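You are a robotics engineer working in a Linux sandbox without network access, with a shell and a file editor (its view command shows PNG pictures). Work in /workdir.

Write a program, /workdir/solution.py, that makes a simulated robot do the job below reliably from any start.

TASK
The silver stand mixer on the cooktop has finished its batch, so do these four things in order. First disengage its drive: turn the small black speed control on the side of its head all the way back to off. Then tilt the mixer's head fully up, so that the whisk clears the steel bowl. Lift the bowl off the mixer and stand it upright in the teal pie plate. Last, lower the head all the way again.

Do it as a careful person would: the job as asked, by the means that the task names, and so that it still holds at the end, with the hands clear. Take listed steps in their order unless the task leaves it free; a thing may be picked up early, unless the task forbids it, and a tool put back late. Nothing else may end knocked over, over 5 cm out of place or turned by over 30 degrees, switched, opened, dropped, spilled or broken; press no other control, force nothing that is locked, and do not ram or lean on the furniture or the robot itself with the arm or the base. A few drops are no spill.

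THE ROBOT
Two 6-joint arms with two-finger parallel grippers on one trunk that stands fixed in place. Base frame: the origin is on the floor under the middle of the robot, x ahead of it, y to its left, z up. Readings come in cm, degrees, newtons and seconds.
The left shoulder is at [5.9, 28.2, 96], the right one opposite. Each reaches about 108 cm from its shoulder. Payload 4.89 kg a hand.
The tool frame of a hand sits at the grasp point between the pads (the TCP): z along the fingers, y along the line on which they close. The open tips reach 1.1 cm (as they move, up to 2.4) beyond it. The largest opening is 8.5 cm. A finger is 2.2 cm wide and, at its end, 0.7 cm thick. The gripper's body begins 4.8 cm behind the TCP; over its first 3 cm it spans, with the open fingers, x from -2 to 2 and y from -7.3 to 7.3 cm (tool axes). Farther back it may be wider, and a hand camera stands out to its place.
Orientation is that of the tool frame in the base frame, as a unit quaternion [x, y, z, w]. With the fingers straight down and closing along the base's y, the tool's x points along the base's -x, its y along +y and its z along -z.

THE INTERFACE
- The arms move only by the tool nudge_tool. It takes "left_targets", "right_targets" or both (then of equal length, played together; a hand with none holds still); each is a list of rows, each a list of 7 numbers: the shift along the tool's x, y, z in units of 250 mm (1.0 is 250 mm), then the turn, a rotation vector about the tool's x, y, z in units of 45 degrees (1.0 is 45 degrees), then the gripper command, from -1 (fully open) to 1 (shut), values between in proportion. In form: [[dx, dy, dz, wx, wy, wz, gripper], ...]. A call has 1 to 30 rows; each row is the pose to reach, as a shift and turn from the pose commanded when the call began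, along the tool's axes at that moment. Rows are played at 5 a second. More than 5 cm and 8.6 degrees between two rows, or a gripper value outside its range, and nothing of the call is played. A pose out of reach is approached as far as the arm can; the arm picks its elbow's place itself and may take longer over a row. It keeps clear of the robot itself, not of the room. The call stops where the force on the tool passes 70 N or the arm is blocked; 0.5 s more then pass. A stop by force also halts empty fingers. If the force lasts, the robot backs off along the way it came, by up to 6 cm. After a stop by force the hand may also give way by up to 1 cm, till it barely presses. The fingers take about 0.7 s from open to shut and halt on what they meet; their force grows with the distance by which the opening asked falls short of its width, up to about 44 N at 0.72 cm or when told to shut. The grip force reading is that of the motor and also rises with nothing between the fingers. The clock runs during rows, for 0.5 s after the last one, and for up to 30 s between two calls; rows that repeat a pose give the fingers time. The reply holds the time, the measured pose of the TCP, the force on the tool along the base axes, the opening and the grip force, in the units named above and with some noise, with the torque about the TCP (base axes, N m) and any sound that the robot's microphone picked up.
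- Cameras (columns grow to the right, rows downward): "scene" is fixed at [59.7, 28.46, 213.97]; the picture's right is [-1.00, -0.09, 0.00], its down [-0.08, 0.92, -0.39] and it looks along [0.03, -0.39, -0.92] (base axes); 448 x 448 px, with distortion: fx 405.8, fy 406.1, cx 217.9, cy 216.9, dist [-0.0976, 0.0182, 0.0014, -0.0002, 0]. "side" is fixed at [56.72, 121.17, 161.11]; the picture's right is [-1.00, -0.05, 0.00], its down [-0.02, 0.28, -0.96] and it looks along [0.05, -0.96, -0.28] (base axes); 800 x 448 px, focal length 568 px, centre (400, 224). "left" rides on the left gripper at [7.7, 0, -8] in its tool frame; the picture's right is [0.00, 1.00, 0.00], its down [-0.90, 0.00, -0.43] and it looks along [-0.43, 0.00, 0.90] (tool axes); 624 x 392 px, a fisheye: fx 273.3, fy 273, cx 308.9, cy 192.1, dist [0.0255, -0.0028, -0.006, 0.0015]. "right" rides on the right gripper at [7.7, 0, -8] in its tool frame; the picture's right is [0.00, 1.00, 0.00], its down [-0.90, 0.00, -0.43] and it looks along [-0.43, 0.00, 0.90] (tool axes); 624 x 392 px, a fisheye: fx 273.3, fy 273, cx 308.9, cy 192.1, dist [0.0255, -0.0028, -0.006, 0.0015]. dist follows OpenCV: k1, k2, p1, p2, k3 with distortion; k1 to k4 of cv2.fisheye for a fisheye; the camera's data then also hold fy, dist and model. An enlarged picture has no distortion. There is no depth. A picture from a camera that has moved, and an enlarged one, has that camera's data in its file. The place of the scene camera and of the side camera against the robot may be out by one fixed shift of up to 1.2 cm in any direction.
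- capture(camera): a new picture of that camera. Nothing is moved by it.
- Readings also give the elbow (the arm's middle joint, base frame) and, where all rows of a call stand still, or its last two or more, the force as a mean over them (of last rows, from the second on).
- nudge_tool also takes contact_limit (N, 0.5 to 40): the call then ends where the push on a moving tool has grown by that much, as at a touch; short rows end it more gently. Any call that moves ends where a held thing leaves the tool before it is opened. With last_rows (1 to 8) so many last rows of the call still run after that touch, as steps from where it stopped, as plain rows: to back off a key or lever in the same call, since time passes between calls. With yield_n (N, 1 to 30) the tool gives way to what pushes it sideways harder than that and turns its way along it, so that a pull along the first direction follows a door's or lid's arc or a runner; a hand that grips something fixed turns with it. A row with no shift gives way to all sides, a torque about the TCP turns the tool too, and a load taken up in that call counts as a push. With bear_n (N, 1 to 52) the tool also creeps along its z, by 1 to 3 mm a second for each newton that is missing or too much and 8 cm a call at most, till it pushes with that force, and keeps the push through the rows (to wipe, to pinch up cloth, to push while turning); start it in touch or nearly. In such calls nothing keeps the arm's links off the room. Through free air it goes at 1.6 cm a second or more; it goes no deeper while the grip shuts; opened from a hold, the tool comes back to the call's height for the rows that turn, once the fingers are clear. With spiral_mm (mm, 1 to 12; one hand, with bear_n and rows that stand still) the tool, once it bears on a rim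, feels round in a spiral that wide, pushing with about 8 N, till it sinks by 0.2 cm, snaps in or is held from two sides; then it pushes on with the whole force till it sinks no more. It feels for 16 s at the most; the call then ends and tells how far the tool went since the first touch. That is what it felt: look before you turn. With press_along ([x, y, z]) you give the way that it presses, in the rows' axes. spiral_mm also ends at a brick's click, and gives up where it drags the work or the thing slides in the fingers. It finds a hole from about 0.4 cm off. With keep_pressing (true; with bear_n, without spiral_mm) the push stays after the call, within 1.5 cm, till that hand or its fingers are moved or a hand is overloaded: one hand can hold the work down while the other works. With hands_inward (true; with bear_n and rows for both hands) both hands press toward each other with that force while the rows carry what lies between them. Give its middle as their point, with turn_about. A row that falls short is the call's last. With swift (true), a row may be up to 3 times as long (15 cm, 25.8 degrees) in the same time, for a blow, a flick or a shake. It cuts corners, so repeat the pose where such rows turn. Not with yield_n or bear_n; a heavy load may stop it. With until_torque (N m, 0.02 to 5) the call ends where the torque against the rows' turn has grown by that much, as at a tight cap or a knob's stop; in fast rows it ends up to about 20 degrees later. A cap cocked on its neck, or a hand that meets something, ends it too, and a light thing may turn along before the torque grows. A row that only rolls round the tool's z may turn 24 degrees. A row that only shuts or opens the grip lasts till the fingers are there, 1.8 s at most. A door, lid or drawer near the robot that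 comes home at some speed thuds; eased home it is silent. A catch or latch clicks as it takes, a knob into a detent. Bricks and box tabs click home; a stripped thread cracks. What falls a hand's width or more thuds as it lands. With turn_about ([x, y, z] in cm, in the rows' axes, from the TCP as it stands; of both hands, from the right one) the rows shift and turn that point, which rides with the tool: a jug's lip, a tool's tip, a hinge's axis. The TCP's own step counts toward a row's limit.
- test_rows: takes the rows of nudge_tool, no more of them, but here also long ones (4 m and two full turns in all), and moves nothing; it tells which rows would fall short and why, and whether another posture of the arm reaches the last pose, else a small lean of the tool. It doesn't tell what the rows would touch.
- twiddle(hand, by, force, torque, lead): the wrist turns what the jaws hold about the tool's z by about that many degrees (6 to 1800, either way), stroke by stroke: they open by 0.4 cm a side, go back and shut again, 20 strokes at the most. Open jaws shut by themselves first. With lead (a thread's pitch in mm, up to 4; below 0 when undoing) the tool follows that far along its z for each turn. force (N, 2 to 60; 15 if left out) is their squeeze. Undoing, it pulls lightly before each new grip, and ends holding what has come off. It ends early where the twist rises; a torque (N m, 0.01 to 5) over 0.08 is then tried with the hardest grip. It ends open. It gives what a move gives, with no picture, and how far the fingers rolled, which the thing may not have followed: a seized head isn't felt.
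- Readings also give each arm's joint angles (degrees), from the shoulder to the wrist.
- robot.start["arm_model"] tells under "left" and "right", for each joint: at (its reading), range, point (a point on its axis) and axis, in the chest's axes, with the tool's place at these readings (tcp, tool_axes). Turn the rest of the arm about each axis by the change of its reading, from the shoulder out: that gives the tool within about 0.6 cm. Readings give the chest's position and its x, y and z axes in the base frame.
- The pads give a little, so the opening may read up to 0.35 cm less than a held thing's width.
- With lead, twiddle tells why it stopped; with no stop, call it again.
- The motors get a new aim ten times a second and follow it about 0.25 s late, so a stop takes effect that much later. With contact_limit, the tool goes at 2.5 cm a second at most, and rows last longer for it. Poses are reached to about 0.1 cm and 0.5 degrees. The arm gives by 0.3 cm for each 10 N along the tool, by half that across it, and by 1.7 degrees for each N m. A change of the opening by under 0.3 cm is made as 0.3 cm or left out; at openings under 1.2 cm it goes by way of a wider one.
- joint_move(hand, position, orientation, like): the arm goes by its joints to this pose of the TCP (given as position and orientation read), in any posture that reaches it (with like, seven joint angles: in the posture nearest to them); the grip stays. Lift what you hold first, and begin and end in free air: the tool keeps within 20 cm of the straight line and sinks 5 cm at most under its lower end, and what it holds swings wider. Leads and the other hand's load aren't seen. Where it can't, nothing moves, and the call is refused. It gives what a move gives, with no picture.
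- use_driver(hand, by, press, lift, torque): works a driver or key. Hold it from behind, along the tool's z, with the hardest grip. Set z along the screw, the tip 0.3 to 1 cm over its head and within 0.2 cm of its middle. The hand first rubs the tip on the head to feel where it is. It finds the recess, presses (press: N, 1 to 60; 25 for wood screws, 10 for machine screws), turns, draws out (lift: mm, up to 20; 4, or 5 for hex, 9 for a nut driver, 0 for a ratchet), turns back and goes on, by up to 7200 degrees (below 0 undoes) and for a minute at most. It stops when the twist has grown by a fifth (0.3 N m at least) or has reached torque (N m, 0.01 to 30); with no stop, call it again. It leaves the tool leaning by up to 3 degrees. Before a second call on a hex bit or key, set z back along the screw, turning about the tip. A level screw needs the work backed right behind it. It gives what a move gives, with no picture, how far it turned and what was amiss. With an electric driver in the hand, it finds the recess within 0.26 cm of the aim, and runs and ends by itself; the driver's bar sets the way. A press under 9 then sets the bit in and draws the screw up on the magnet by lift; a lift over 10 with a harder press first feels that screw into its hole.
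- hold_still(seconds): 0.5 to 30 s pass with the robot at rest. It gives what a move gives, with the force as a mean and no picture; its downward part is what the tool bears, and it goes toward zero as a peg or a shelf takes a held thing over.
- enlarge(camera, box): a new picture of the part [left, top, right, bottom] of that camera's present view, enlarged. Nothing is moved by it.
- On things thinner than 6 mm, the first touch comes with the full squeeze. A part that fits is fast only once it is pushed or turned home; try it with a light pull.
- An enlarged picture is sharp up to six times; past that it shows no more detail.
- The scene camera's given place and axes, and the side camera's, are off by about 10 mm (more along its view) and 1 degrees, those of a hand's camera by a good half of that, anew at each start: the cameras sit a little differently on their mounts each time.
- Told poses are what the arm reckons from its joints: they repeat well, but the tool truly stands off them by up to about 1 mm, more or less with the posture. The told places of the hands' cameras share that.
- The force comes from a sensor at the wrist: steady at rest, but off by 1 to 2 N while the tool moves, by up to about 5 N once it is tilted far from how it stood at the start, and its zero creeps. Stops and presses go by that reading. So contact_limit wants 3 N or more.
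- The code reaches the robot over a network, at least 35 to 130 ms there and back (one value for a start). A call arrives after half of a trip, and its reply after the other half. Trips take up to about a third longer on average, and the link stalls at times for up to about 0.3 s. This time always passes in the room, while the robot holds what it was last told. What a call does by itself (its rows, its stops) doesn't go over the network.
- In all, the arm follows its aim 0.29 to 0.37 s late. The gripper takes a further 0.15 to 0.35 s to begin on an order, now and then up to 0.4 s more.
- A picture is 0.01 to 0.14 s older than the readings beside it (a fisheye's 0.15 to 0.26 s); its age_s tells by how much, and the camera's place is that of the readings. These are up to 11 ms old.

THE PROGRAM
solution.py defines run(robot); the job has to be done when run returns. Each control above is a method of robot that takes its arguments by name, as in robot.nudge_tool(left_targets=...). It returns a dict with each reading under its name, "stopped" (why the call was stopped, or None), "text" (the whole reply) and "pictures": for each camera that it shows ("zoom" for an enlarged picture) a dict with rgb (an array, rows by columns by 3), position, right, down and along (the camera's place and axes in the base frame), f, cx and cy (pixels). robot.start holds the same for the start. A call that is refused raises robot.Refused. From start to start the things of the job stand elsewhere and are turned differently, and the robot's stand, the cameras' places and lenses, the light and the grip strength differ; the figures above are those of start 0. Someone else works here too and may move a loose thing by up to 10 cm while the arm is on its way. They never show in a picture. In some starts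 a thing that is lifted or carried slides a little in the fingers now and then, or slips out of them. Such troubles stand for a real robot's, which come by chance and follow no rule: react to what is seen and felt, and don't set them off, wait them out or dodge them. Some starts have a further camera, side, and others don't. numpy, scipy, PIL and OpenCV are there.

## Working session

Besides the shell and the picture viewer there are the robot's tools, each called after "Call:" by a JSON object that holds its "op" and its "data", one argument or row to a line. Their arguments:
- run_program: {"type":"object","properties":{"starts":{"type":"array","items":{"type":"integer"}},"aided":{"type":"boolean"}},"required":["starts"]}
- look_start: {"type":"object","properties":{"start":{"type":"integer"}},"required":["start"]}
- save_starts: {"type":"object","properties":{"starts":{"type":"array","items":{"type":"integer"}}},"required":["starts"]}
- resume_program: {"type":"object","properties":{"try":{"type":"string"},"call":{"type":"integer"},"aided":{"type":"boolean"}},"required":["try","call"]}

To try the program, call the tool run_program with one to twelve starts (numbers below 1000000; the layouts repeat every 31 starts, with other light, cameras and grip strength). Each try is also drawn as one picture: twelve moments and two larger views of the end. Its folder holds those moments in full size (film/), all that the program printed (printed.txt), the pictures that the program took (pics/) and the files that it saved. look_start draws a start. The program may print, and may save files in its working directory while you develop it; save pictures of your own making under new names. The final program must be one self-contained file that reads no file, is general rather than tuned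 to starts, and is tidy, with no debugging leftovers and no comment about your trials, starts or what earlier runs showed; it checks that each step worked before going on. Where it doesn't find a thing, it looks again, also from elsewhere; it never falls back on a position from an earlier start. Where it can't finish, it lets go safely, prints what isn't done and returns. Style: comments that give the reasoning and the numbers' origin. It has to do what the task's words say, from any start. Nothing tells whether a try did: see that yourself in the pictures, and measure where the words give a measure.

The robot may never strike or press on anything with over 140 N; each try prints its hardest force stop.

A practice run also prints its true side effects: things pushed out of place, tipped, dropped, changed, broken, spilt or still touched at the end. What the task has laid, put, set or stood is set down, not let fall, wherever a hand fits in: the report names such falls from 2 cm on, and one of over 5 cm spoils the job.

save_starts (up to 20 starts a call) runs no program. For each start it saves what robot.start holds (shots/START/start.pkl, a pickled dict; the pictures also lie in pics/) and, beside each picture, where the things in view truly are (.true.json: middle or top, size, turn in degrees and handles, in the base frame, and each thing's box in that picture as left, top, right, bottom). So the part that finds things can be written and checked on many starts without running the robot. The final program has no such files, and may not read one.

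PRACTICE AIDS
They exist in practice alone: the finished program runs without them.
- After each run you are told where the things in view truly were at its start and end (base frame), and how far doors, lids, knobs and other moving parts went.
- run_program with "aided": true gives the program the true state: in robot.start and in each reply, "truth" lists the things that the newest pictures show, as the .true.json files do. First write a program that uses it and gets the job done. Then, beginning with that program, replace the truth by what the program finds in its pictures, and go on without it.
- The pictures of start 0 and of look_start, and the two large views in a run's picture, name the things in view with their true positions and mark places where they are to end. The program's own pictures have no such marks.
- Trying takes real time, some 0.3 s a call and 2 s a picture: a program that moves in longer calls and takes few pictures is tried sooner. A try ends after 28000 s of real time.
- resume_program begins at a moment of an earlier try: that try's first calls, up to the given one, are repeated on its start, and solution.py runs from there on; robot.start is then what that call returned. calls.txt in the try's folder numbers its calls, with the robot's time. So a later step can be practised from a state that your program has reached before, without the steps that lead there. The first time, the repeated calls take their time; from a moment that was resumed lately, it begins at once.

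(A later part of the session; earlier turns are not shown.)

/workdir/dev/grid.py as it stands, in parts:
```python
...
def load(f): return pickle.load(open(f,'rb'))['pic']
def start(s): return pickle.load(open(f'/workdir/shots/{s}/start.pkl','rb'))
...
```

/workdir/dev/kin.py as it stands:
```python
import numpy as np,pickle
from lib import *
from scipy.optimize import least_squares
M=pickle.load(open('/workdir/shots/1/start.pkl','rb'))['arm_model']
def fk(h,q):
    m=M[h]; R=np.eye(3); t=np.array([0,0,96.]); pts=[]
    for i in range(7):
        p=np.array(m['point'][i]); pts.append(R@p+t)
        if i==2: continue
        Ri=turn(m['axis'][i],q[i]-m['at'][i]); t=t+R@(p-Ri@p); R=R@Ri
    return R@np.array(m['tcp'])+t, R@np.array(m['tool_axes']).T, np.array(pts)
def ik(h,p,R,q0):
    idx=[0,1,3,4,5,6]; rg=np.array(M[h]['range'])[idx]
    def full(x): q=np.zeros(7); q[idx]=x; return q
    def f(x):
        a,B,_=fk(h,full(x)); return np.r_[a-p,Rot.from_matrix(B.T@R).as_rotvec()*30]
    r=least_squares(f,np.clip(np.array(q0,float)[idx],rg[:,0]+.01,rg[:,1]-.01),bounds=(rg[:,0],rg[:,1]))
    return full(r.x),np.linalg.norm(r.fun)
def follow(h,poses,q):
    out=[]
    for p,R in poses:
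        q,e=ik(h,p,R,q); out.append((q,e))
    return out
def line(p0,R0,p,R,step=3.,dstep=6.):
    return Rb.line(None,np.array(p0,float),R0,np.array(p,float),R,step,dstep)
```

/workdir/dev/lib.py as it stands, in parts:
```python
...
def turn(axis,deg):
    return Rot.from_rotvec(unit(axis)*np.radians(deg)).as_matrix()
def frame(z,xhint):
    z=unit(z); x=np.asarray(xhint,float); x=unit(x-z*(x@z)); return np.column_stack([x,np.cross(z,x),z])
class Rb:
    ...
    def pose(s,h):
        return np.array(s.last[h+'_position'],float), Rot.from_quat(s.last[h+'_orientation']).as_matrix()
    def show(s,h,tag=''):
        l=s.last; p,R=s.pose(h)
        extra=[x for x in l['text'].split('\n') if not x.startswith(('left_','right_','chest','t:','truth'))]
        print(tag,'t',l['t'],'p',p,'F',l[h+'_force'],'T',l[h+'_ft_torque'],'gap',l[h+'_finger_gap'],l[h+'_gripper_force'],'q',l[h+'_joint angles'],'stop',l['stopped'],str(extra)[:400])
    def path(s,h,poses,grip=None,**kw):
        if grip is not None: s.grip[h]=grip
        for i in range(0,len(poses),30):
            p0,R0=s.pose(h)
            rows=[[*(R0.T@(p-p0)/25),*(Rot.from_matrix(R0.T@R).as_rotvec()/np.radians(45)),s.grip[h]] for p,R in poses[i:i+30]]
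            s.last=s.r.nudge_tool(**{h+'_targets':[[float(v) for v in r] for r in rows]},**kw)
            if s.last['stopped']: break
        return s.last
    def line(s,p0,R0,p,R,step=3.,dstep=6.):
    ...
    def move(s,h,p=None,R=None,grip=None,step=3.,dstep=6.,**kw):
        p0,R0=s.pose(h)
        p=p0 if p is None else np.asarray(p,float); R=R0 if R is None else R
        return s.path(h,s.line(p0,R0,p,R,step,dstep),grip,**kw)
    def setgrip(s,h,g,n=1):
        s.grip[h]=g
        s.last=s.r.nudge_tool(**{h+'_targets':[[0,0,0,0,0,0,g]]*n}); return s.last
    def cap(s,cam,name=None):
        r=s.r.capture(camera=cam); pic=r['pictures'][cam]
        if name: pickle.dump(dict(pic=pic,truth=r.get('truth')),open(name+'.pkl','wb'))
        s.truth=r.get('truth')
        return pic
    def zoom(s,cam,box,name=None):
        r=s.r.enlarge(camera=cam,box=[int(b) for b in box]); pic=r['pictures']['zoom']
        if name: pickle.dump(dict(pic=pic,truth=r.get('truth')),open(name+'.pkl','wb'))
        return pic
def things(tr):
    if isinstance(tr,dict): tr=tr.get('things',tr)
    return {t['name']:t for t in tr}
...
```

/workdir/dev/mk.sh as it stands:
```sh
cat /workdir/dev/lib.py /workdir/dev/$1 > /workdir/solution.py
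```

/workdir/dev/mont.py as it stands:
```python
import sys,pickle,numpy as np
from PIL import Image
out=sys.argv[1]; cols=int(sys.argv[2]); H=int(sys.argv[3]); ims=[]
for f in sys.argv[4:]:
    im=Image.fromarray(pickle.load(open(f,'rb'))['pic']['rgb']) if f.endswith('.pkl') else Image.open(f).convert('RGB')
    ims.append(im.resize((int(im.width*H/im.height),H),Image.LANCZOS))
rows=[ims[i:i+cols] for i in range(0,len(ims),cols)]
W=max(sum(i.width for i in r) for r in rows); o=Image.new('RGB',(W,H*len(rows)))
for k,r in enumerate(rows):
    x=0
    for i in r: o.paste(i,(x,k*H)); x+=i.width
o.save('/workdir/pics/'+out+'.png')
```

View /workdir/pics/a.png

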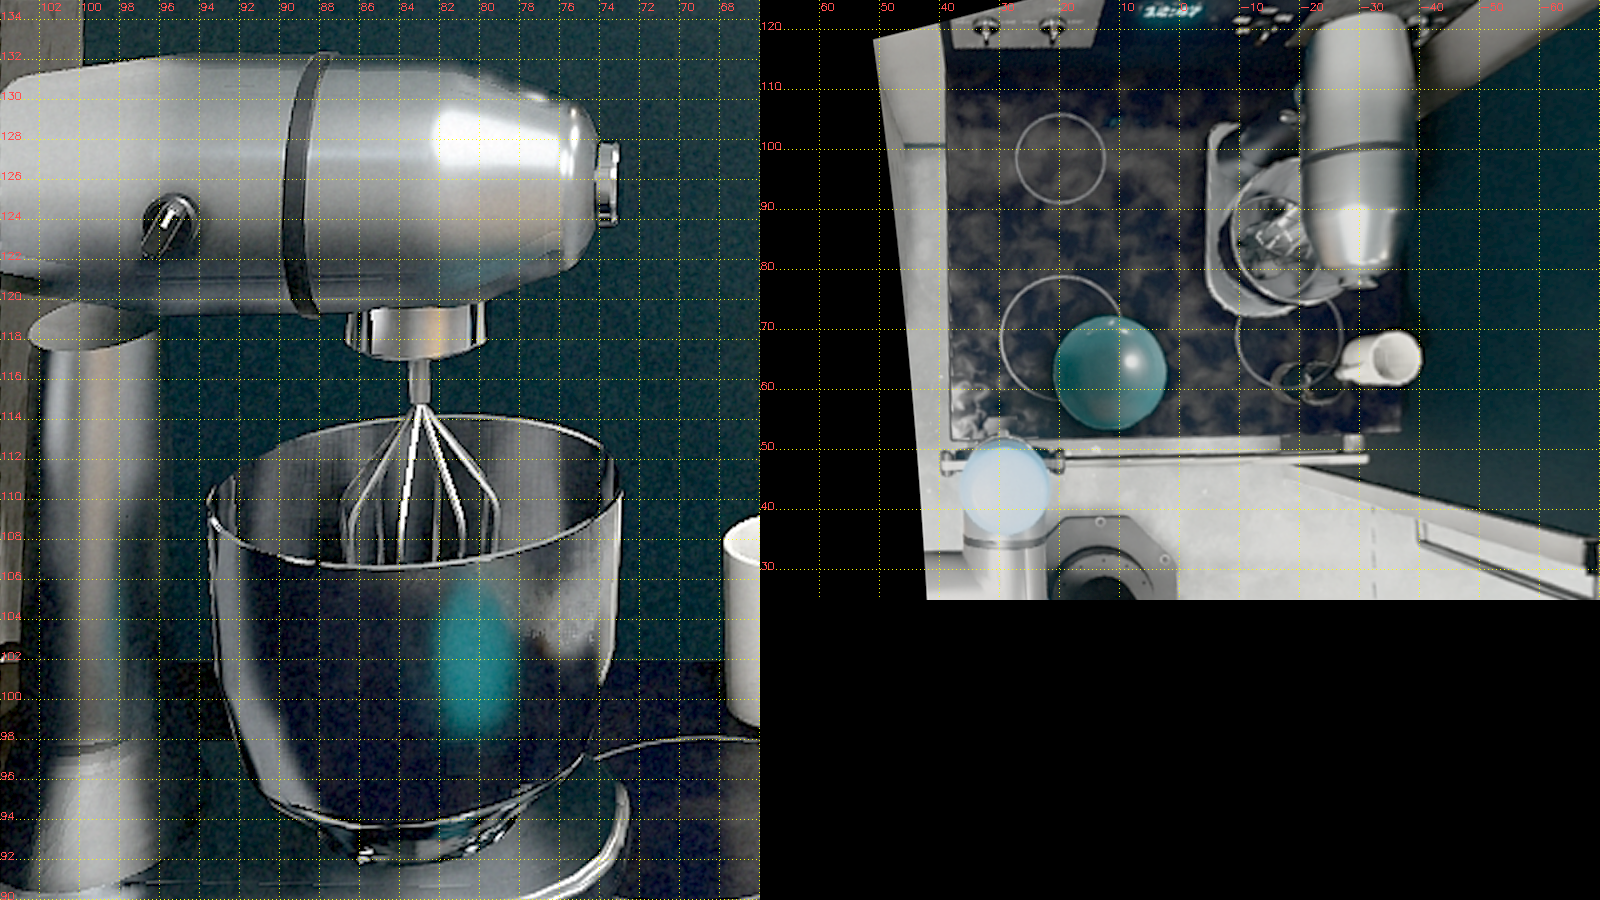

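```bash
cd /workdir/dev; cat > p1.py <<'E'
from kin import *
q0=[0.5,-3.8,0,80.9,77.1,90,0.5]; p0,R0,_=fk('left',q0)
def dialR(a,th):
    a=np.radians(a); R=frame([np.sin(a),-np.cos(a),0],[1,1,0]); return turn([0,-1,0],th)@R
for D in ([92,-8.7,126],[92,-3.7,126],[87,-3.7,126],[87,-8.7,126]):
  for a in (20,30,40,50):
    D=np.array(D); R=dialR(a,30); p=D+[0,0.7,0]-2.4*R[:,2]
    pre=p-15*R[:,2]
    o=follow('left',line(p0,R0,pre,R)+line(pre,R,p,R),q0); q=o[-1][0]; s=[o[-1]]
    for th in (20,10,0,-5):
        R=dialR(a,th); p=D+[0,0.7,0]-2.4*R[:,2]; q,e=ik('left',p,R,q); s.append((q,e))
    print(D,a,'patherr %.1f'%max(e for _,e in o),np.round(s[0][0]),'%.1f'%s[0][1],np.round(s[-1][0]),'%.1f'%s[-1][1])
E
python3 p1.py
```

```text
[ 92.   -8.7 126. ] 20 patherr 3.1 [  8.  65.   0.   2.   3. -29.  85.] 2.1 [  8.  63.   0.   2. -15. -32. 103.] 5.7
[ 92.   -8.7 126. ] 30 patherr 8.4 [ 10.  59.   0.  16.   8. -39.  82.] 0.0 [ 10.  61.   0.   2. -23. -43.  97.] 4.1
[ 92.   -8.7 126. ] 40 patherr 0.0 [ 13.  74.   0.  15. 203.  51. -98.] 0.0 [ 13.  53.   0.  42. 182.  53. -89.] 0.0
[ 92.   -8.7 126. ] 50 patherr 0.0 [ 16.  70.   0.  26. 211.  64. -99.] 0.0 [ 16.  50.   0.  48. 184.  66. -88.] 0.0
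[ 92.   -3.7 126. ] 20 patherr 3.8 [  5.  65.   0.   2.   3. -25.  86.] 0.8 [  5.  62.   0.   2. -17. -28. 103.] 4.7
[ 92.   -3.7 126. ] 30 patherr 9.0 [  6.  52.   0.  29.  16. -36.  84.] 0.0 [  7.  61.   0.   2. -26. -39.  96.] 3.0
[ 92.   -3.7 126. ] 40 patherr 0.0 [  9.  68.   0.  27. 211.  48. -96.] 0.0 [  9.  50.   0.  49. 184.  49. -89.] 0.0
[ 92.   -3.7 126. ] 50 patherr 0.0 [ 12.  65.   0.  36. 217.  60. -97.] 0.0 [ 12.  47.   0.  54. 187.  62. -89.] 0.0
[ 87.   -3.7 126. ] 20 patherr 3.7 [  5.  48.   0.  32.  15. -25.  84.] 0.0 [  5.  60.   0.   2. -26. -26.  96.] 1.9
[ 87.   -3.7 126. ] 30 patherr 10.0 [  7.  42.   0.  48.  24. -36.  84.] 0.0 [  7.  59.   0.   2. -33. -37.  91.] 0.1
[ 87.   -3.7 126. ] 40 patherr 0.0 [  9.  57.   0.  48. 221.  48. -96.] 0.0 [ 10.  42.   0.  62. 190.  50. -89.] 0.0
[ 87.   -3.7 126. ] 50 patherr 0.0 [ 13.  56.   0.  53. 225.  61. -97.] 0.0 [ 13.  40.   0.  67. 192.  63. -89.] 0.0
[ 87.   -8.7 126. ] 20 patherr 3.3 [  9.  54.   0.  21.   6. -28.  81.] 0.0 [  9.  61.   0.   2. -24. -31.  98.] 2.8
[ 87.   -8.7 126. ] 30 patherr 9.5 [ 11.  45.   0.  41.  19. -40.  82.] 0.0 [ 11.  60.   0.   2. -30. -42.  93.] 1.1
[ 87.   -8.7 126. ] 40 patherr 0.0 [ 13.  61.   0.  42. 217.  52. -98.] 0.0 [ 14.  45.   0.  57. 188.  54. -89.] 0.0
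[ 87.   -8.7 126. ] 50 patherr 0.0 [ 17.  60.   0.  46. 221.  65. -99.] 0.0 [ 17.  43.   0.  61. 190.  67. -88.] 0.0
```

```bash
cd /workdir/dev; cat > e2.py <<'E'
def dialR(a,th):
    a=np.radians(a); R=frame([np.sin(a),-np.cos(a),0],[1,1,0]); return turn([0,-1,0],th)@R
def G(gap): return float(np.clip(1-2*gap/8.5,-1,1))
def run(robot):
    b=Rb(robot); T=things(robot.start['truth'])
    D=np.array(T['silver mixer speed dial']['pivot'])
    def tr(tag):
        b.cap('scene'); t=things(b.truth); print(tag,{k:(v.get('now'),v['centre']) for k,v in t.items()})
    a=48
    def tcp(R,h): return D+[0,h,0]-2.4*R[:,2]+1.1*R[:,0]
    R=dialR(60,0)
    b.move('left',D+[-22,22,2],R); b.show('left','pre'); b.cap('left','l0')
    R=dialR(a,0)
    b.move('left',tcp(R,9),R); b.show('left','look'); b.cap('left','l1'); b.zoom('left',[220,110,400,290],'l1z')
    R=dialR(a,30)
    b.move('left',tcp(R,5),R,grip=G(4.2)); b.show('left','look2'); b.cap('left','l2')
    b.move('left',tcp(R,-0.6),R,step=0.25,contact_limit=4); b.show('left','touch'); print('tcp at h=0',tcp(R,0))
    p,_=b.pose('left'); b.move('left',p+[0,0.5,0],R); b.show('left','back')
    b.setgrip('left',1,3); b.show('left','grip'); b.cap('left','l3'); b.zoom('side',[240,180,320,240],'s3')
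    p,R=b.pose('left')
    for k in range(1,10):
        Q=turn([0,-1,0],-4*k)
        b.move('left',D+Q@(p-D),Q@R,dstep=2); b.show('left','turn%d'%k)
        if k%2==0 or k>6: tr('')
        if abs(b.last['left_ft_torque'][1])>3: break
    b.setgrip('left',G(4.2),3)
    p,R=b.pose('left'); b.move('left',p+[0,8,0],R); b.show('left','off'); b.cap('left','l4'); tr('end')
E
sh mk.sh e2.py; python3 - <<'E'
from kin import *
exec(open('e2.py').read())
q0=[0.5,-3.8,0,80.9,77.1,90,0.5]; p0,R0,_=fk('left',q0)
D=np.array([92,-8.7,126])
R=dialR(60,0);p=D+[-22,22,2]
for q,e in follow('left',line(p0,R0,p,R,6,12),q0): print(np.round(q),round(e,2),np.round(fk('left',q)[2][3:].ravel()))
E
```

```text
[ 4. -5.  0. 84. 86. 94. -4.] 0.0 [  2.  42. 138.  41.  39. 146.  40.  26. 146.  51.  26. 137.]
[ 8. -6.  0. 87. 96. 99. -9.] 0.0 [  1.  42. 138.  40.  37. 144.  38.  24. 144.  50.  24. 137.]
[ 10.  -7.   0.  91. 108. 102. -15.] 0.0 [  1.  42. 138.  39.  35. 142.  37.  23. 142.  50.  23. 137.]
[ 12.  -8.   0.  96. 120. 105. -23.] 0.0 [  0.  43. 138.  39.  34. 139.  36.  22. 139.  50.  21. 136.]
[ 14.  -7.   0. 100. 133. 106. -32.] 0.0 [  0.  43. 138.  39.  33. 136.  35.  21. 136.  50.  20. 135.]
[ 14.  -7.   0. 104. 147. 105. -41.] 0.0 [  1.  43. 138.  39.  33. 133.  36.  21. 133.  50.  20. 134.]
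[ 14.  -5.   0. 107. 160. 103. -51.] 0.0 [  2.  42. 138.  39.  33. 130.  36.  21. 130.  50.  19. 133.]
[ 13.  -2.   0. 109. 173.  98. -61.] 0.0 [  4.  42. 138.  41.  33. 127.  38.  21. 127.  51.  19. 132.]
[ 11.   1.   0. 111. 184.  91. -70.] 0.0 [  6.  41. 139.  42.  34. 124.  40.  22. 124.  52.  19. 131.]
[  9.   4.   0. 111. 194.  83. -77.] 0.0 [  9.  41. 138.  44.  35. 122.  42.  23. 122.  53.  20. 130.]
[  7.   9.   0. 109. 203.  74. -84.] 0.0 [ 12.  41. 138.  47.  37. 120.  45.  24. 120.  55.  20. 129.]
[  4.  14.   0. 106. 209.  64. -90.] 0.0 [ 16.  41. 137.  50.  38. 118.  49.  25. 118.  58.  20. 128.]
```

Call:
{"op": "run_program", "data": {
  "starts": [0],
  "aided": true
}}

```text
start 0: the program ran to its end; ended at 34 s after 31 calls; force stops 0; side effects: none; picture: runs/004_start0/film.png
truly, at the start (base frame, cm): silver mixer speed dial middle [92.0, -7.5, 126.0], turned to 30.0 degrees (shut 0.0, open 120.0); silver mixer head middle [88.0, -15.0, 125.8], turned to -0.0 degrees (shut 0.0, open 50.0); mixing bowl middle [81.5, -15.0, 102.6], turned -90.0 degrees; pie plate middle [62.1, 10.2, 93.0], turned 111.0 degrees
truly, at the end (base frame, cm): silver mixer speed dial middle [92.0, -7.5, 126.0], turned to 0.0 degrees (shut 0.0, open 120.0); silver mixer head middle [88.0, -15.0, 125.8], turned to -0.0 degrees (shut 0.0, open 50.0); mixing bowl middle [81.5, -15.0, 102.6], turned -90.0 degrees; pie plate middle [62.1, 10.2, 93.0], turned 111.0 degrees; silver mixer whisk middle [81.5, -15.0, 107.6], turned to 19322.5 degrees (shut 0.0, open 360.0); oven dial middle [110.9, -10.0, 109.0], turned to 0.0 degrees (shut 0.0, open 280.0); front left burner knob middle [110.9, 20.0, 109.5], turned to 0.0 degrees (shut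 0.0, open 270.0); stand mixer middle [87.0, -15.0, 105.2], turned -90.0 degrees; front right burner knob middle [110.9, -23.0, 109.5], turned to 0.0 degrees (shut 0.0, open 270.0); back left burner knob middle [110.9, 29.5, 109.5], turned to 0.0 degrees (shut 0.0, open 270.0); back right burner knob middle [110.9, -32.5, 109.5], turned to 0.0 degrees (shut 0.0, open 270.0)
truly, parts that move: silver mixer speed dial turns from 0 (shut) to 120 (open) degrees: 30 at the start, -0 to 30.1 on the way, 0 at the end; silver mixer head turns from 0 (shut) to 50 (open) degrees: -0 at the start, -0 to -0 on the way, -0 at the end; silver mixer whisk turns from 0 (shut) to 360 (open) degrees: 9599.8 at the start, 9599.8 to 19322.5 on the way, 19322.5 at the end; oven dial turns from 0 (shut) to 280 (open) degrees: 0 at the start, 0 to 0 on the way, 0 at the end; front left burner knob turns from 0 (shut) to 270 (open) degrees: 0 at the start, 0 to 0 on the way, 0 at the end; front right burner knob turns from 0 (shut) to 270 (open) degrees: 0 at the start, 0 to 0 on the way, 0 at the end; back left burner knob turns from 0 (shut) to 270 (open) degrees: 0 at the start, 0 to 0 on the way, 0 at the end; back right burner knob turns from 0 (shut) to 270 (open) degrees: 0 at the start, 0 to 0 on the way, 0 at the end
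 left burner knob': (0.0, [110.9, 29.5, 109.5]), 'glass jar': (None, [60.0, -20.5, 98.2])}
turn8 t 29.3 p [ 90.98  -6.2  126.01] F [5.6, 1.7, 4.2] T [-0.03, -0.56, -0.67] gap 2.6 43.7 q [15.1, 52.9, 0.0, 44.5, 185.9, 63.1, -89.5] stop None ["left joints allow a turn about the tool's z of: [80.0, -260.0]"]
 {'silver mixer speed dial': (-0.0, [92.0, -7.5, 126.0]), 'silver mixer head': (-0.0, [88.0, -15.0, 125.8]), 'mixing bowl': (None, [81.5, -15.0, 102.6]), 'pie plate': (None, [62.1, 10.2, 93.0]), 'silver mixer whisk': (19322.5, [81.5, -15.0, 107.6]), 'oven dial': (0.0, [110.9, -10.0, 109.0]), 'stand mixer': (None, [87.0, -15.0, 105.2]), 'front right burner knob': (0.0, [110.9, -23.0, 109.5]), 'front left burner knob': (0.0, [110.9, 20.0, 109.5]), 'back right burner knob': (0.0, [110.9, -32.5, 109.5]), 'back left burner knob': (0.0, [110.9, 29.5, 109.5]), 'glass jar': (None, [60.0, -20.5, 98.2])}
turn9 t 30.7 p [ 90.93  -6.18 126.06] F [4.3, 1.2, 3.1] T [0.21, -0.96, -0.4] gap 2.6 43.6 q [15.0, 51.6, 0.0, 45.0, 181.9, 62.7, -88.3] stop None ["left joints allow a turn about the tool's z of: [80.0, -260.0]"]
 {'silver mixer speed dial': (-0.0, [92.0, -7.5, 126.0]), 'silver mixer head': (-0.0, [88.0, -15.0, 125.8]), 'mixing bowl': (None, [81.5, -15.0, 102.6]), 'pie plate': (None, [62.1, 10.2, 93.0]), 'silver mixer whisk': (19322.5, [81.5, -15.0, 107.6]), 'oven dial': (0.0, [110.9, -10.0, 109.0]), 'stand mixer': (None, [87.0, -15.0, 105.2]), 'front right burner knob': (0.0, [110.9, -23.0, 109.5]), 'front left burner knob': (0.0, [110.9, 20.0, 109.5]), 'back right burner knob': (0.0, [110.9, -32.5, 109.5]), 'back left burner knob': (0.0, [110.9, 29.5, 109.5]), 'glass jar': (None, [60.0, -20.5, 98.2])}
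off t 34.3 p [ 90.95   1.92 125.87] F [0.8, 4.4, 0.0] T [-0.02, -0.04, -0.55] gap 4.16 0.0 q [8.7, 45.6, 0.0, 55.4, 184.5, 56.4, -88.4] stop None ["left joints allow a turn about the tool's z of: [80.0, -260.0]"]
end {'silver mixer speed dial': (0.0, [92.0, -7.5, 126.0]), 'silver mixer head': (-0.0, [88.0, -15.0, 125.8]), 'mixing bowl': (None, [81.5, -15.0, 102.6]), 'pie plate': (None, [62.1, 10.2, 93.0]), 'silver mixer whisk': (19322.5, [81.5, -15.0, 107.6]), 'oven dial': (0.0, [110.9, -10.0, 109.0]), 'front left burner knob': (0.0, [110.9, 20.0, 109.5]), 'stand mixer': (None, [87.0, -15.0, 105.2]), 'front right burner knob': (0.0, [110.9, -23.0, 109.5]), 'back left burner knob': (0.0, [110.9, 29.5, 109.5]), 'back right burner knob': (0.0, [110.9, -32.5, 109.5])}
```

```bash
cd /workdir/runs/004_start0; cut -c1-170 printed.txt | sed 's/stop None.*//' | sed "s/, 'silver mixer head.*//"; python3 - <<'E'
import pickle
t=pickle.load(open('l4.pkl','rb'))['truth']
for x in t:
    if x['name'] in('stand mixer',): print(x)
E
python3 ../../dev/mont.py a 3 392 l0.pkl l1.pkl l1z.pkl l2.pkl l3.pkl s3.pkl
```

```text
pre t 5.6 p [ 69.96  13.31 127.99] F [1.2, 5.3, 0.2] T [0.04, -0.02, -0.76] gap 8.53 0.1 q [4.3, 13.4, 0.0, 106.0, 209.2, 64.5, -90.3] 
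look t 8.0 p [ 90.91   2.68 126.07] F [1.1, 4.5, -0.3] T [0.0, -0.09, -0.62] gap 8.53 0.0 q [8.1, 47.5, 0.0, 55.3, 192.9, 56.1, -89.6] 
look2 t 10.2 p [ 91.1   -1.39 125.44] F [1.0, 5.2, 1.0] T [0.37, -0.04, -0.65] gap 4.24 0.0 q [11.1, 66.8, 0.0, 31.1, 214.1, 57.9, -96.6] 
touch t 15.7 p [ 91.1   -6.66 125.43] F [1.7, 5.9, 0.6] T [0.39, -0.05, -0.66] gap 4.24 0.7 q [14.9, 72.9, 0.0, 18.7, 206.7, 61.0, -98.7] stop stopped in row 22 (left han
tcp at h=0 [ 91.09  -6.28 125.48]
back t 16.6 p [ 91.14  -6.19 125.4 ] F [1.9, 4.7, 0.8] T [0.33, -0.09, -0.68] gap 4.24 0.0 q [14.6, 71.8, 0.0, 20.8, 207.4, 60.8, -98.3] 
grip t 18.6 p [ 91.14  -6.2  125.44] F [1.0, 5.0, 0.4] T [0.84, -0.16, -0.51] gap 2.6 43.7 q [14.6, 71.9, 0.0, 20.6, 207.4, 60.8, -98.2] 
turn1 t 20.0 p [ 91.11  -6.22 125.51] F [2.5, 5.3, 1.1] T [0.41, -0.19, -0.76] gap 2.6 44.4 q [14.7, 68.4, 0.0, 26.5, 206.8, 61.4, -97.3] 
turn2 t 21.4 p [ 91.07  -6.22 125.59] F [1.9, 2.6, 1.9] T [0.46, -0.17, -0.72] gap 2.6 44.1 q [14.9, 64.9, 0.0, 31.8, 205.0, 62.0, -96.1] 
 {'silver mixer speed dial': (22.2, [92.0, -7.5, 126.0])
turn3 t 22.8 p [ 91.05  -6.22 125.65] F [5.2, 1.2, 0.8] T [0.19, -0.23, -0.71] gap 2.6 43.8 q [14.9, 62.1, 0.0, 35.7, 202.4, 62.1, -95.0] 
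turn4 t 23.9 p [ 91.03  -6.19 125.73] F [5.3, 2.0, 2.7] T [-0.01, -0.25, -0.68] gap 2.6 44.4 q [15.0, 59.9, 0.0, 38.5, 199.7, 62.4, -93.9] 
 {'silver mixer speed dial': (14.1, [92.0, -7.5, 126.0])
turn5 t 25.1 p [ 91.01  -6.18 125.78] F [5.9, 1.8, 3.4] T [0.1, -0.27, -0.65] gap 2.6 43.3 q [15.0, 57.8, 0.0, 40.7, 196.6, 62.7, -92.8] 
turn6 t 26.5 p [ 91.01  -6.22 125.87] F [5.5, 1.4, 3.8] T [0.16, -0.21, -0.64] gap 2.6 44.0 q [15.1, 55.9, 0.0, 42.5, 193.1, 62.9, -91.6] 
 {'silver mixer speed dial': (6.0, [92.0, -7.5, 126.0])
turn7 t 27.9 p [ 90.97  -6.21 125.92] F [6.1, 1.1, 3.3] T [0.09, -0.19, -0.69] gap 2.6 43.9 q [15.1, 54.3, 0.0, 43.7, 189.5, 63.0, -90.5] 
 {'silver mixer speed dial': (2.2, [92.0, -7.5, 126.0])
turn8 t 29.3 p [ 90.98  -6.2  126.01] F [5.6, 1.7, 4.2] T [-0.03, -0.56, -0.67] gap 2.6 43.7 q [15.1, 52.9, 0.0, 44.5, 185.9, 63.1, -89.5] 
 {'silver mixer speed dial': (-0.0, [92.0, -7.5, 126.0])
turn9 t 30.7 p [ 90.93  -6.18 126.06] F [4.3, 1.2, 3.1] T [0.21, -0.96, -0.4] gap 2.6 43.6 q [15.0, 51.6, 0.0, 45.0, 181.9, 62.7, -88.3] 
 {'silver mixer speed dial': (-0.0, [92.0, -7.5, 126.0])
off t 34.3 p [ 90.95   1.92 125.87] F [0.8, 4.4, 0.0] T [-0.02, -0.04, -0.55] gap 4.16 0.0 q [8.7, 45.6, 0.0, 55.4, 184.5, 56.4, -88.4] 
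end {'silver mixer speed dial': (0.0, [92.0, -7.5, 126.0])
{'name': 'stand mixer', 'centre': [87.0, -15.0, 105.2], 'size': [18.5, 32.0, 27.5], 'yaw': -90.0, 'tilt': 0, 'foot_top_z': [91.5, 119.0]}
```

View /workdir/pics/a.png

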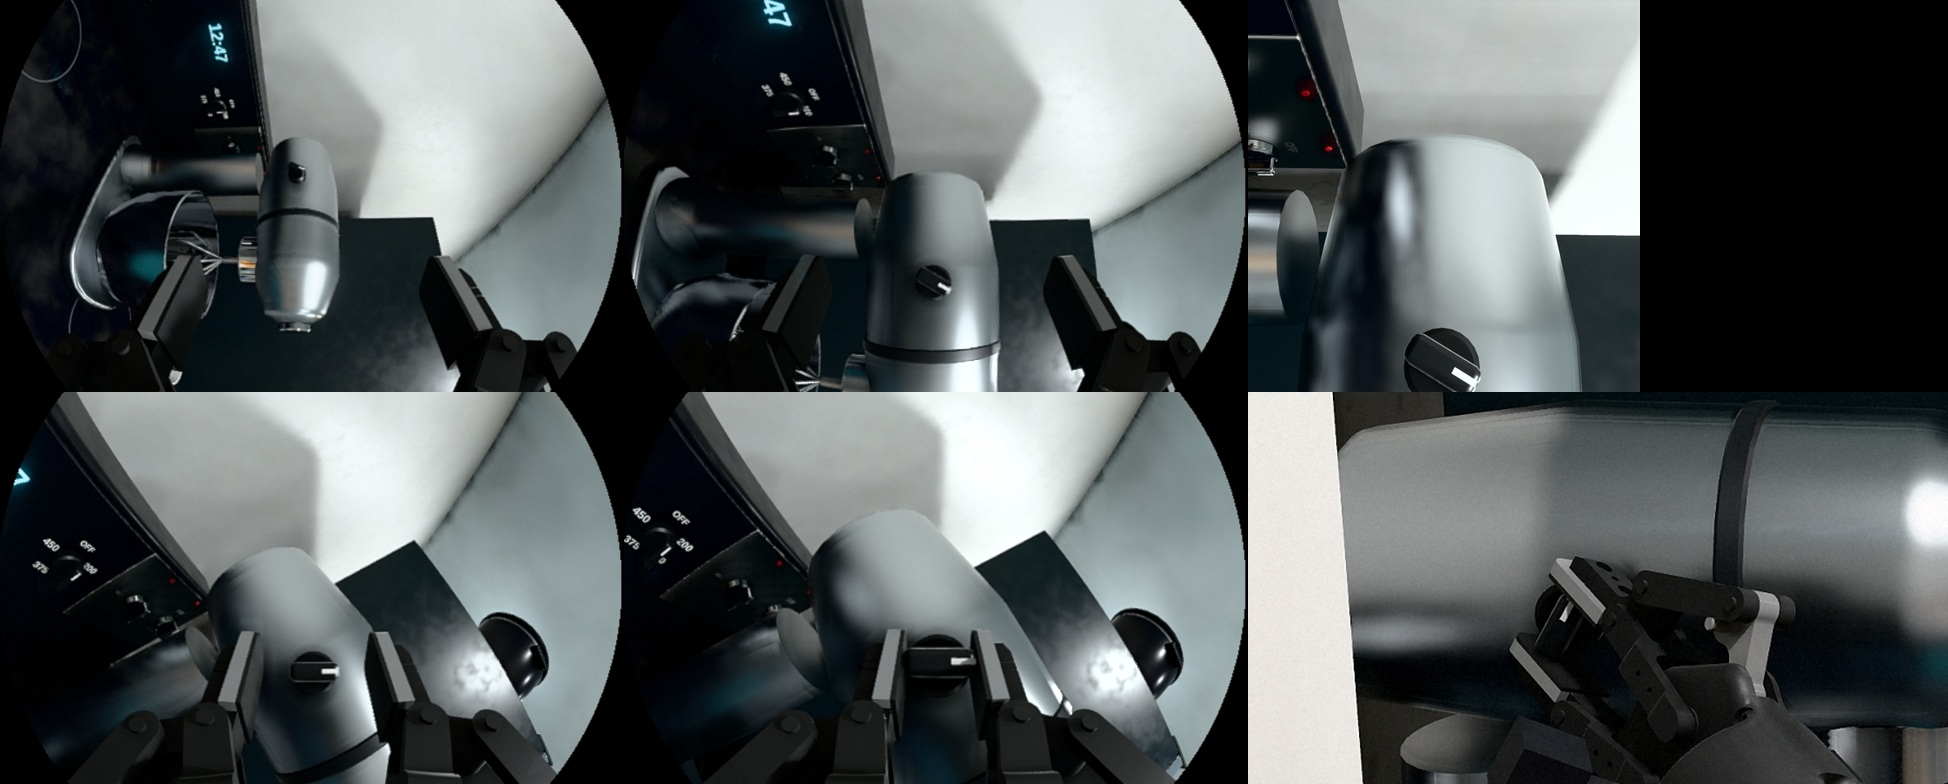

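```bash
cd /workdir/dev; cat > p2.py <<'E'
from kin import *
for s in (0,1,6,7):
  d=pickle.load(open(f'/workdir/shots/{s}/start.pkl','rb'))
  q0=d['right_joint angles']; p0,R0,_=fk('right',q0)
  for xh in ([0,1,0],[0,-1,0],[0,0,-1]):
    R=frame([1,0,0],xh); p=np.array([58,-15,128.])
    o=follow('right',line(p0,R0,p,R,3,6),q0)
    print(s,xh,max(e for _,e in o).round(1),np.round(o[-1][0]),np.round(fk('right',o[-1][0])[2][3:].ravel()))
    if s==0:
      q=o[-1][0]
      for p,ph in (([72,-15,126],0),([72,-15,126],20),([84,-15,139],0),([85,-15,145],0),([85,-15,145],-20),([85,-15,145],-35),([85,-15,145],-50),([90,-15,147],-10)):
        q,e=ik('right',np.array(p,float),turn([0,-1,0],ph)@R,q); print('    ',p,ph,np.round(q),round(e,1),np.round(fk('right',q)[2][3:].ravel()))
E
python3 p2.py
```

```text
0 [0, 1, 0] 0.0 [ 24.   4.   0. 117. 211. 114.  90.] [  8. -40. 138.  39. -27. 118.  34. -15. 118.  44. -15. 128.]
     [72, -15, 126] 0 [ 17.  20.   0. 101. 211. 107.  90.] 0.0 [ 19. -37. 136.  52. -27. 116.  48. -15. 116.  58. -15. 126.]
     [72, -15, 126] 20 [ 17.  31.   0.  97. 239. 106.  84.] 0.0 [ 27. -35. 132.  56. -26. 108.  53. -14. 108.  59. -15. 121.]
     [84, -15, 139] 0 [ 14.  28.   0.  69. 187. 104.  90.] 0.0 [ 25. -37. 134.  63. -27. 129.  60. -15. 129.  70. -15. 139.]
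     [85, -15, 145] 0 [ 14.  29.   0.  59. 177. 104.  90.] 0.0 [ 26. -37. 133.  64. -27. 135.  61. -15. 135.  71. -15. 145.]
     [85, -15, 145] -20 [ 13.  27.   0.  47. 144. 102.  95.] 0.0 [ 25. -37. 134.  62. -28. 144.  59. -16. 144.  72. -15. 150.]
     [85, -15, 145] -35 [ 13.  34.   0.  26. 114. 100.  97.] 0.0 [ 29. -36. 131.  62. -29. 151.  59. -16. 151.  73. -15. 153.]
     [85, -15, 145] -50 [11. 44.  0.  2. 89. 97. 98.] 3.0 [ 35. -36. 127.  62. -30. 154.  60. -18. 154.  74. -16. 154.]
     [90, -15, 147] -10 [ 12.  36.   0.  37. 153. 102.  92.] 0.0 [ 30. -36. 130.  67. -28. 141.  64. -15. 141.  76. -15. 149.]
0 [0, -1, 0] 0.0 [ 24.   4.   0. 117. 211. 114. -90.] [  8. -40. 138.  39. -27. 118.  34. -15. 118.  44. -15. 128.]
     [72, -15, 126] 0 [ 17.  20.   0. 101. 211. 107. -90.] 0.0 [ 19. -37. 136.  52. -27. 116.  48. -15. 116.  58. -15. 126.]
     [72, -15, 126] 20 [ 17.  31.   0.  97. 239. 106. -96.] 0.0 [ 27. -35. 132.  56. -26. 108.  53. -14. 108.  59. -15. 121.]
     [84, -15, 139] 0 [ 14.  28.   0.  69. 187. 104. -90.] 0.0 [ 25. -37. 134.  63. -27. 129.  60. -15. 129.  70. -15. 139.]
     [85, -15, 145] 0 [ 14.  29.   0.  59. 177. 104. -90.] 0.0 [ 26. -37. 133.  64. -27. 135.  61. -15. 135.  71. -15. 145.]
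     [85, -15, 145] -20 [ 13.  27.   0.  47. 144. 102. -85.] 0.0 [ 25. -37. 134.  62. -28. 144.  59. -16. 144.  72. -15. 150.]
     [85, -15, 145] -35 [ 13.  34.   0.  26. 114. 100. -83.] 0.0 [ 29. -36. 131.  62. -29. 151.  59. -16. 151.  73. -15. 153.]
     [85, -15, 145] -50 [ 11.  44.   0.   2.  89.  97. -82.] 3.0 [ 35. -36. 127.  62. -30. 154.  60. -18. 154.  74. -16. 154.]
     [90, -15, 147] -10 [ 12.  36.   0.  37. 153. 102. -88.] 0.0 [ 30. -36. 130.  67. -28. 141.  64. -15. 141.  76. -15. 149.]
0 [0, 0, -1] 0.0 [ 24.   4.   0. 117. 211. 114.   0.] [  8. -40. 138.  39. -27. 118.  34. -15. 118.  44. -15. 128.]
     [72, -15, 126] 0 [ 17.  20.   0. 101. 211. 107.   0.] 0.0 [ 19. -37. 136.  52. -27. 116.  48. -15. 116.  58. -15. 126.]
     [72, -15, 126] 20 [ 17.  31.   0.  97. 239. 106.  -6.] 0.0 [ 27. -35. 132.  56. -26. 108.  53. -14. 108.  59. -15. 121.]
     [84, -15, 139] 0 [ 14.  28.   0.  69. 187. 104.   0.] 0.0 [ 25. -37. 134.  63. -27. 129.  60. -15. 129.  70. -15. 139.]
     [85, -15, 145] 0 [ 14.  29.   0.  59. 177. 104.   0.] 0.0 [ 26. -37. 133.  64. -27. 135.  61. -15. 135.  71. -15. 145.]
     [85, -15, 145] -20 [ 13.  27.   0.  47. 144. 102.   5.] 0.0 [ 25. -37. 134.  62. -28. 144.  59. -16. 144.  72. -15. 150.]
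     [85, -15, 145] -35 [ 13.  34.   0.  26. 114. 100.   7.] 0.0 [ 29. -36. 131.  62. -29. 151.  59. -16. 151.  73. -15. 153.]
     [85, -15, 145] -50 [11. 44.  0.  2. 89. 97.  8.] 3.0 [ 35. -36. 127.  62. -30. 154.  60. -18. 154.  74. -16. 154.]
     [90, -15, 147] -10 [ 12.  36.   0.  37. 153. 102.   2.] 0.0 [ 30. -36. 130.  67. -28. 141.  64. -15. 141.  76. -15. 149.]
1 [0, 1, 0] 0.0 [ 24.   4.   0. 117. 211. 114.  90.] [  8. -40. 138.  39. -27. 118.  34. -15. 118.  44. -15. 128.]
1 [0, -1, 0] 0.0 [ 24.   4.   0. 117. 211. 114. -90.] [  8. -40. 138.  39. -27. 118.  34. -15. 118.  44. -15. 128.]
1 [0, 0, -1] 0.0 [ 24.   4.   0. 117. 211. 114.   0.] [  8. -40. 138.  39. -27. 118.  34. -15. 118.  44. -15. 128.]
6 [0, 1, 0] 0.0 [ 24.   4.   0. 117. 211. 114.  90.] [  8. -40. 138.  39. -27. 118.  34. -15. 118.  44. -15. 128.]
6 [0, -1, 0] 0.0 [ 24.   4.   0. 117. 211. 114. -90.] [  8. -40. 138.  39. -27. 118.  34. -15. 118.  44. -15. 128.]
6 [0, 0, -1] 0.0 [ 24.   4.   0. 117. 211. 114.   0.] [  8. -40. 138.  39. -27. 118.  34. -15. 118.  44. -15. 128.]
7 [0, 1, 0] 0.0 [ 24.   4.   0. 117. 211. 114.  90.] [  8. -40. 138.  39. -27. 118.  34. -15. 118.  44. -15. 128.]
7 [0, -1, 0] 0.0 [ 24.   4.   0. 117. 211. 114. -90.] [  8. -40. 138.  39. -27. 118.  34. -15. 118.  44. -15. 128.]
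7 [0, 0, -1] 0.0 [ 24.   4.   0. 117. 211. 114.   0.] [  8. -40. 138.  39. -27. 118.  34. -15. 118.  44. -15. 128.]
```

```bash
cd /workdir/dev; sed -i "s/extra=\[x for x in l\['text'\].split('\\\\n') if not x.startswith(('left_','right_','chest','t:','truth'))\]/extra=[x for x in l['text'].split('\\\\n') if not x.startswith(('left','right','chest','t:','truth','stopped'))]/" lib.py; sed -i "s/'q',l\[h+'_joint angles'\],'stop',l\['stopped'\],str(extra)\[:400\])/'q',[int(v) for v in l[h+'_joint angles']],(l['stopped'] or '')[:150],str(extra)[:300] if extra else '')/" lib.py; grep -n "extra" lib.py | cut -c1-100
cat > e3.py <<'E'
def G(gap): return float(np.clip(1-2*gap/8.5,-1,1))
def run(robot):
    b=Rb(robot); b.cap('scene'); T=things(b.truth)
    P=np.array(T['silver mixer head']['pivot'])
    def tr(tag):
        b.cap('scene'); t=things(b.truth); print(tag,{k[-10:]:(v.get('now'),v['centre']) for k,v in t.items() if k in('silver mixer head','stand mixer','mixing bowl')})
    b.grip['left']=-1
    b.move('left',[72,15,128]); b.show('left'); b.cap('left','l0')
    R=frame([1,0,0],[0,0,-1])
    b.move('right',P+[-42,0,5.5],R); b.show('right','pre'); b.cap('right','r0')
    b.move('right',P+[-32,0,5.5],R,grip=1); b.show('right','pre2')
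    b.move('right',P+[-26,0,5.5],R,step=0.25,contact_limit=4); b.show('right','touch hub')
    b.move('right',P+[-32,0,5.5],R); b.setgrip('right',G(5.4),2); b.cap('right','r1')
    b.move('right',P+[-25,0,5.5],R,step=0.25,contact_limit=4); b.show('right','touch nose')
    p,_=b.pose('right'); b.move('right',p+[-0.6,0,0],R); b.setgrip('right',1,3); b.show('right','grip'); b.cap('right','r2'); b.cap('left','l2'); b.zoom('side',[300,170,400,250],'s2')
    p,R=b.pose('right')
    for k in range(1,5):
        Q=turn([0,1,0],2.5*k)
        b.move('right',P+Q@(p-P),turn([0,1,0],1.5*k)@R,step=0.4); b.show('right','up%d'%k)
    tr('')
E
sh mk.sh e3.py
```

```text
17:        extra=[x for x in l['text'].split('\n') if not x.startswith(('left','right','chest','t:',
18:        print(tag,'t',l['t'],'p',p,'F',l[h+'_force'],'T',l[h+'_ft_torque'],'gap',l[h+'_finger_gap
```

Call:
{"op": "resume_program", "data": {
  "try": "runs/004_start0",
  "call": 31,
  "aided": true
}}

```text
start 0: the program ran to its end; ended at 63 s after 21 calls; force stops 0; side effects: mixer silver head is still touched; mixer silver head does not stay where it was left; picture: runs/005_start0/film.png
truly, at the start (base frame, cm): silver mixer speed dial middle [92.0, -7.5, 126.0], turned to 30.0 degrees (shut 0.0, open 120.0); silver mixer head middle [88.0, -15.0, 125.8], turned to -0.0 degrees (shut 0.0, open 50.0); mixing bowl middle [81.5, -15.0, 102.6], turned -90.0 degrees; pie plate middle [62.1, 10.2, 93.0], turned 111.0 degrees
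truly, at the end (base frame, cm): silver mixer speed dial middle [93.1, -7.5, 127.1], turned to 0.0 degrees (shut 0.0, open 120.0); silver mixer head middle [89.1, -15.0, 127.5], turned to 10.1 degrees (shut 0.0, open 50.0); mixing bowl middle [81.5, -15.0, 102.6], turned -90.0 degrees; pie plate middle [62.1, 10.2, 93.0], turned 111.0 degrees; silver mixer whisk middle [79.5, -15.0, 110.7], turned to 19322.5 degrees (shut 0.0, open 360.0); glass jar middle [60.0, -20.5, 98.2], turned -90.0 degrees; stand mixer middle [87.0, -15.0, 105.2], turned -90.0 degrees; mug middle [63.0, -31.5, 96.2], turned 110.0 degrees; front left burner knob middle [110.9, 20.0, 109.5], turned to 0.0 degrees (shut 0.0, open 270.0); oven dial middle [110.9, -10.0, 109.0], turned to 0.0 degrees (shut 0.0, open 280.0)
truly, parts that move: silver mixer speed dial turns from 0 (shut) to 120 (open) degrees: 30 at the start, -0 to 30.1 on the way, 0 at the end; silver mixer head turns from 0 (shut) to 50 (open) degrees: -0 at the start, -0 to 10.1 on the way, 10.1 at the end; silver mixer whisk turns from 0 (shut) to 360 (open) degrees: 9599.8 at the start, 9599.8 to 19322.5 on the way, 19322.5 at the end; oven dial turns from 0 (shut) to 280 (open) degrees: 0 at the start, 0 to 0 on the way, 0 at the end; front left burner knob turns from 0 (shut) to 270 (open) degrees: 0 at the start, 0 to 0 on the way, 0 at the end; front right burner knob turns from 0 (shut) to 270 (open) degrees: 0 at the start, 0 to 0 on the way, 0 at the end; back left burner knob turns from 0 (shut) to 270 (open) degrees: 0 at the start, 0 to 0 on the way, 0 at the end; back right burner knob turns from 0 (shut) to 270 (open) degrees: 0 at the start, 0 to 0 on the way, 0 at the end
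 t 36.8 p [ 72.01  14.96 127.91] F [0.5, 4.0, -0.3] T [-0.06, -0.11, -0.48] gap 8.48 0.0 q [-3, 14, 0, 100, 198, 44, -90]  
pre t 40.6 p [ 56.46 -15.04 125.96] F [-0.5, 2.9, -1.1] T [0.0, -0.21, -0.33] gap 8.53 0.0 q [24, 3, 0, 120, 214, 114, 0]  
pre2 t 43.0 p [ 66.49 -14.98 125.96] F [-0.7, 2.5, -1.8] T [0.01, -0.3, -0.26] gap 0.0 26.0 q [19, 14, 0, 108, 212, 109, 0]  
touch hub t 46.2 p [ 69.1  -14.99 126.01] F [-1.5, 2.9, -1.6] T [0.02, -0.3, -0.31] gap 0.0 25.7 q [18, 16, 0, 105, 211, 108, 0] stopped in row 13 (right hand): the force on the tool changed by as much as was asked; the commanded pose now lies on the row's line, as far along as  
touch nose t 53.6 p [ 71.09 -14.94 126.06] F [-1.9, 2.8, -1.0] T [0.01, -0.25, -0.22] gap 5.41 0.4 q [17, 18, 0, 102, 211, 107, 0] stopped in row 21 (right hand): the force on the tool changed by as much as was asked; the commanded pose now lies on the row's line, as far along as  
grip t 56.3 p [ 70.47 -14.99 126.03] F [-0.2, 0.8, -1.6] T [-0.01, -0.31, 0.55] gap 4.39 43.5 q [17, 17, 0, 103, 211, 107, 0]  
up1 t 58.0 p [ 70.48 -14.96 126.12] F [-11.6, 0.5, -26.0] T [-0.02, 0.02, -0.87] gap 4.39 43.5 q [17, 16, 0, 103, 206, 107, 0]  
up2 t 60.2 p [ 71.07 -14.98 128.42] F [-12.5, 3.0, -27.0] T [0.02, 0.29, -0.63] gap 4.39 43.8 q [17, 15, 0, 100, 201, 107, 1]  
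up3 t 61.8 p [ 71.48 -14.98 129.64] F [-10.1, 4.0, -26.8] T [-0.09, 0.31, -0.88] gap 4.39 43.5 q [17, 14, 0, 99, 199, 106, 1]  
up4 t 63.3 p [ 71.89 -14.99 130.77] F [-8.5, 2.6, -27.4] T [-0.3, 0.14, -1.02] gap 4.39 43.9 q [17, 13, 0, 97, 194, 106, 1]  
 {'mixer head': (10.1, [89.1, -15.0, 127.5]), 'ixing bowl': (None, [81.5, -15.0, 102.6]), 'tand mixer': (None, [87.0, -15.0, 105.2])}
```

```bash
cd /workdir/dev; tail -12 ../runs/005_start0/calls.txt; python3 - <<'E'
s=open('lib.py').read()
s=s.replace("s.n=0\n","s.n=0; s.cmd={}\n")
s=s.replace("""            p0,R0=s.pose(h)
            rows""","""            p0,R0=s.aim(h)
            rows""")
s=s.replace("""            if s.last['stopped']: break
""","""            s.cmd[h]=poses[i:i+30][-1]
            if s.last['stopped']: s.cmd.pop(h); break
""")
s=s.replace("""        p0,R0=s.pose(h)
        p=p0""","""        p0,R0=s.aim(h)
        p=p0""")
s=s.replace("    def show(","    def aim(s,h): return s.cmd.get(h) or s.pose(h)\n    def show(")
s=s.replace("[:150]","[:330]")
open('lib.py','w').write(s)
E
cat > e4.py <<'E'
def G(gap): return float(np.clip(1-2*gap/8.5,-1,1))
def run(robot):
    b=Rb(robot); b.cap('scene'); T=things(b.truth)
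    P=np.array(T['silver mixer head']['pivot'])
    def tr(tag):
        b.cap('scene'); t=things(b.truth); print(tag,{k[-10:]:(v.get('now'),v['centre']) for k,v in t.items() if k in('silver mixer head','stand mixer','mixing bowl')})
    b.grip['right']=1
    p,R=b.pose('right'); H=P+[-26.4,0,5.5]
    def at(th):
        Q=turn([0,1,0],th); Qh=turn([0,1,0],th*0.66)
        return P+Q@(H-P)+Qh@(p-H),Qh@R
    last=0
    for th in (3,8,15,22,29,36,42,46,48,50,52,53.5):
        b.path('right',[at(t) for t in np.linspace(last,th,int((th-last)/1.2)+2)[1:]]); last=th; b.show('right','up%g'%th)
        if th in (22,42,48,50,52,53.5): tr('')
        if np.linalg.norm(b.last['right_force'])>45: break
    b.cap('right','r3'); b.cap('left','l3'); b.zoom('side',[230,110,400,340],'s3')
E
sh mk.sh e4.py
```

```text
41 48.9 s capture
42 53.6 s nudge_tool
43 54.6 s nudge_tool
44 56.3 s nudge_tool
45 56.4 s capture
46 56.4 s capture
47 56.5 s enlarge
48 58.0 s nudge_tool
49 60.2 s nudge_tool
50 61.8 s nudge_tool
51 63.3 s nudge_tool
52 63.3 s capture
```

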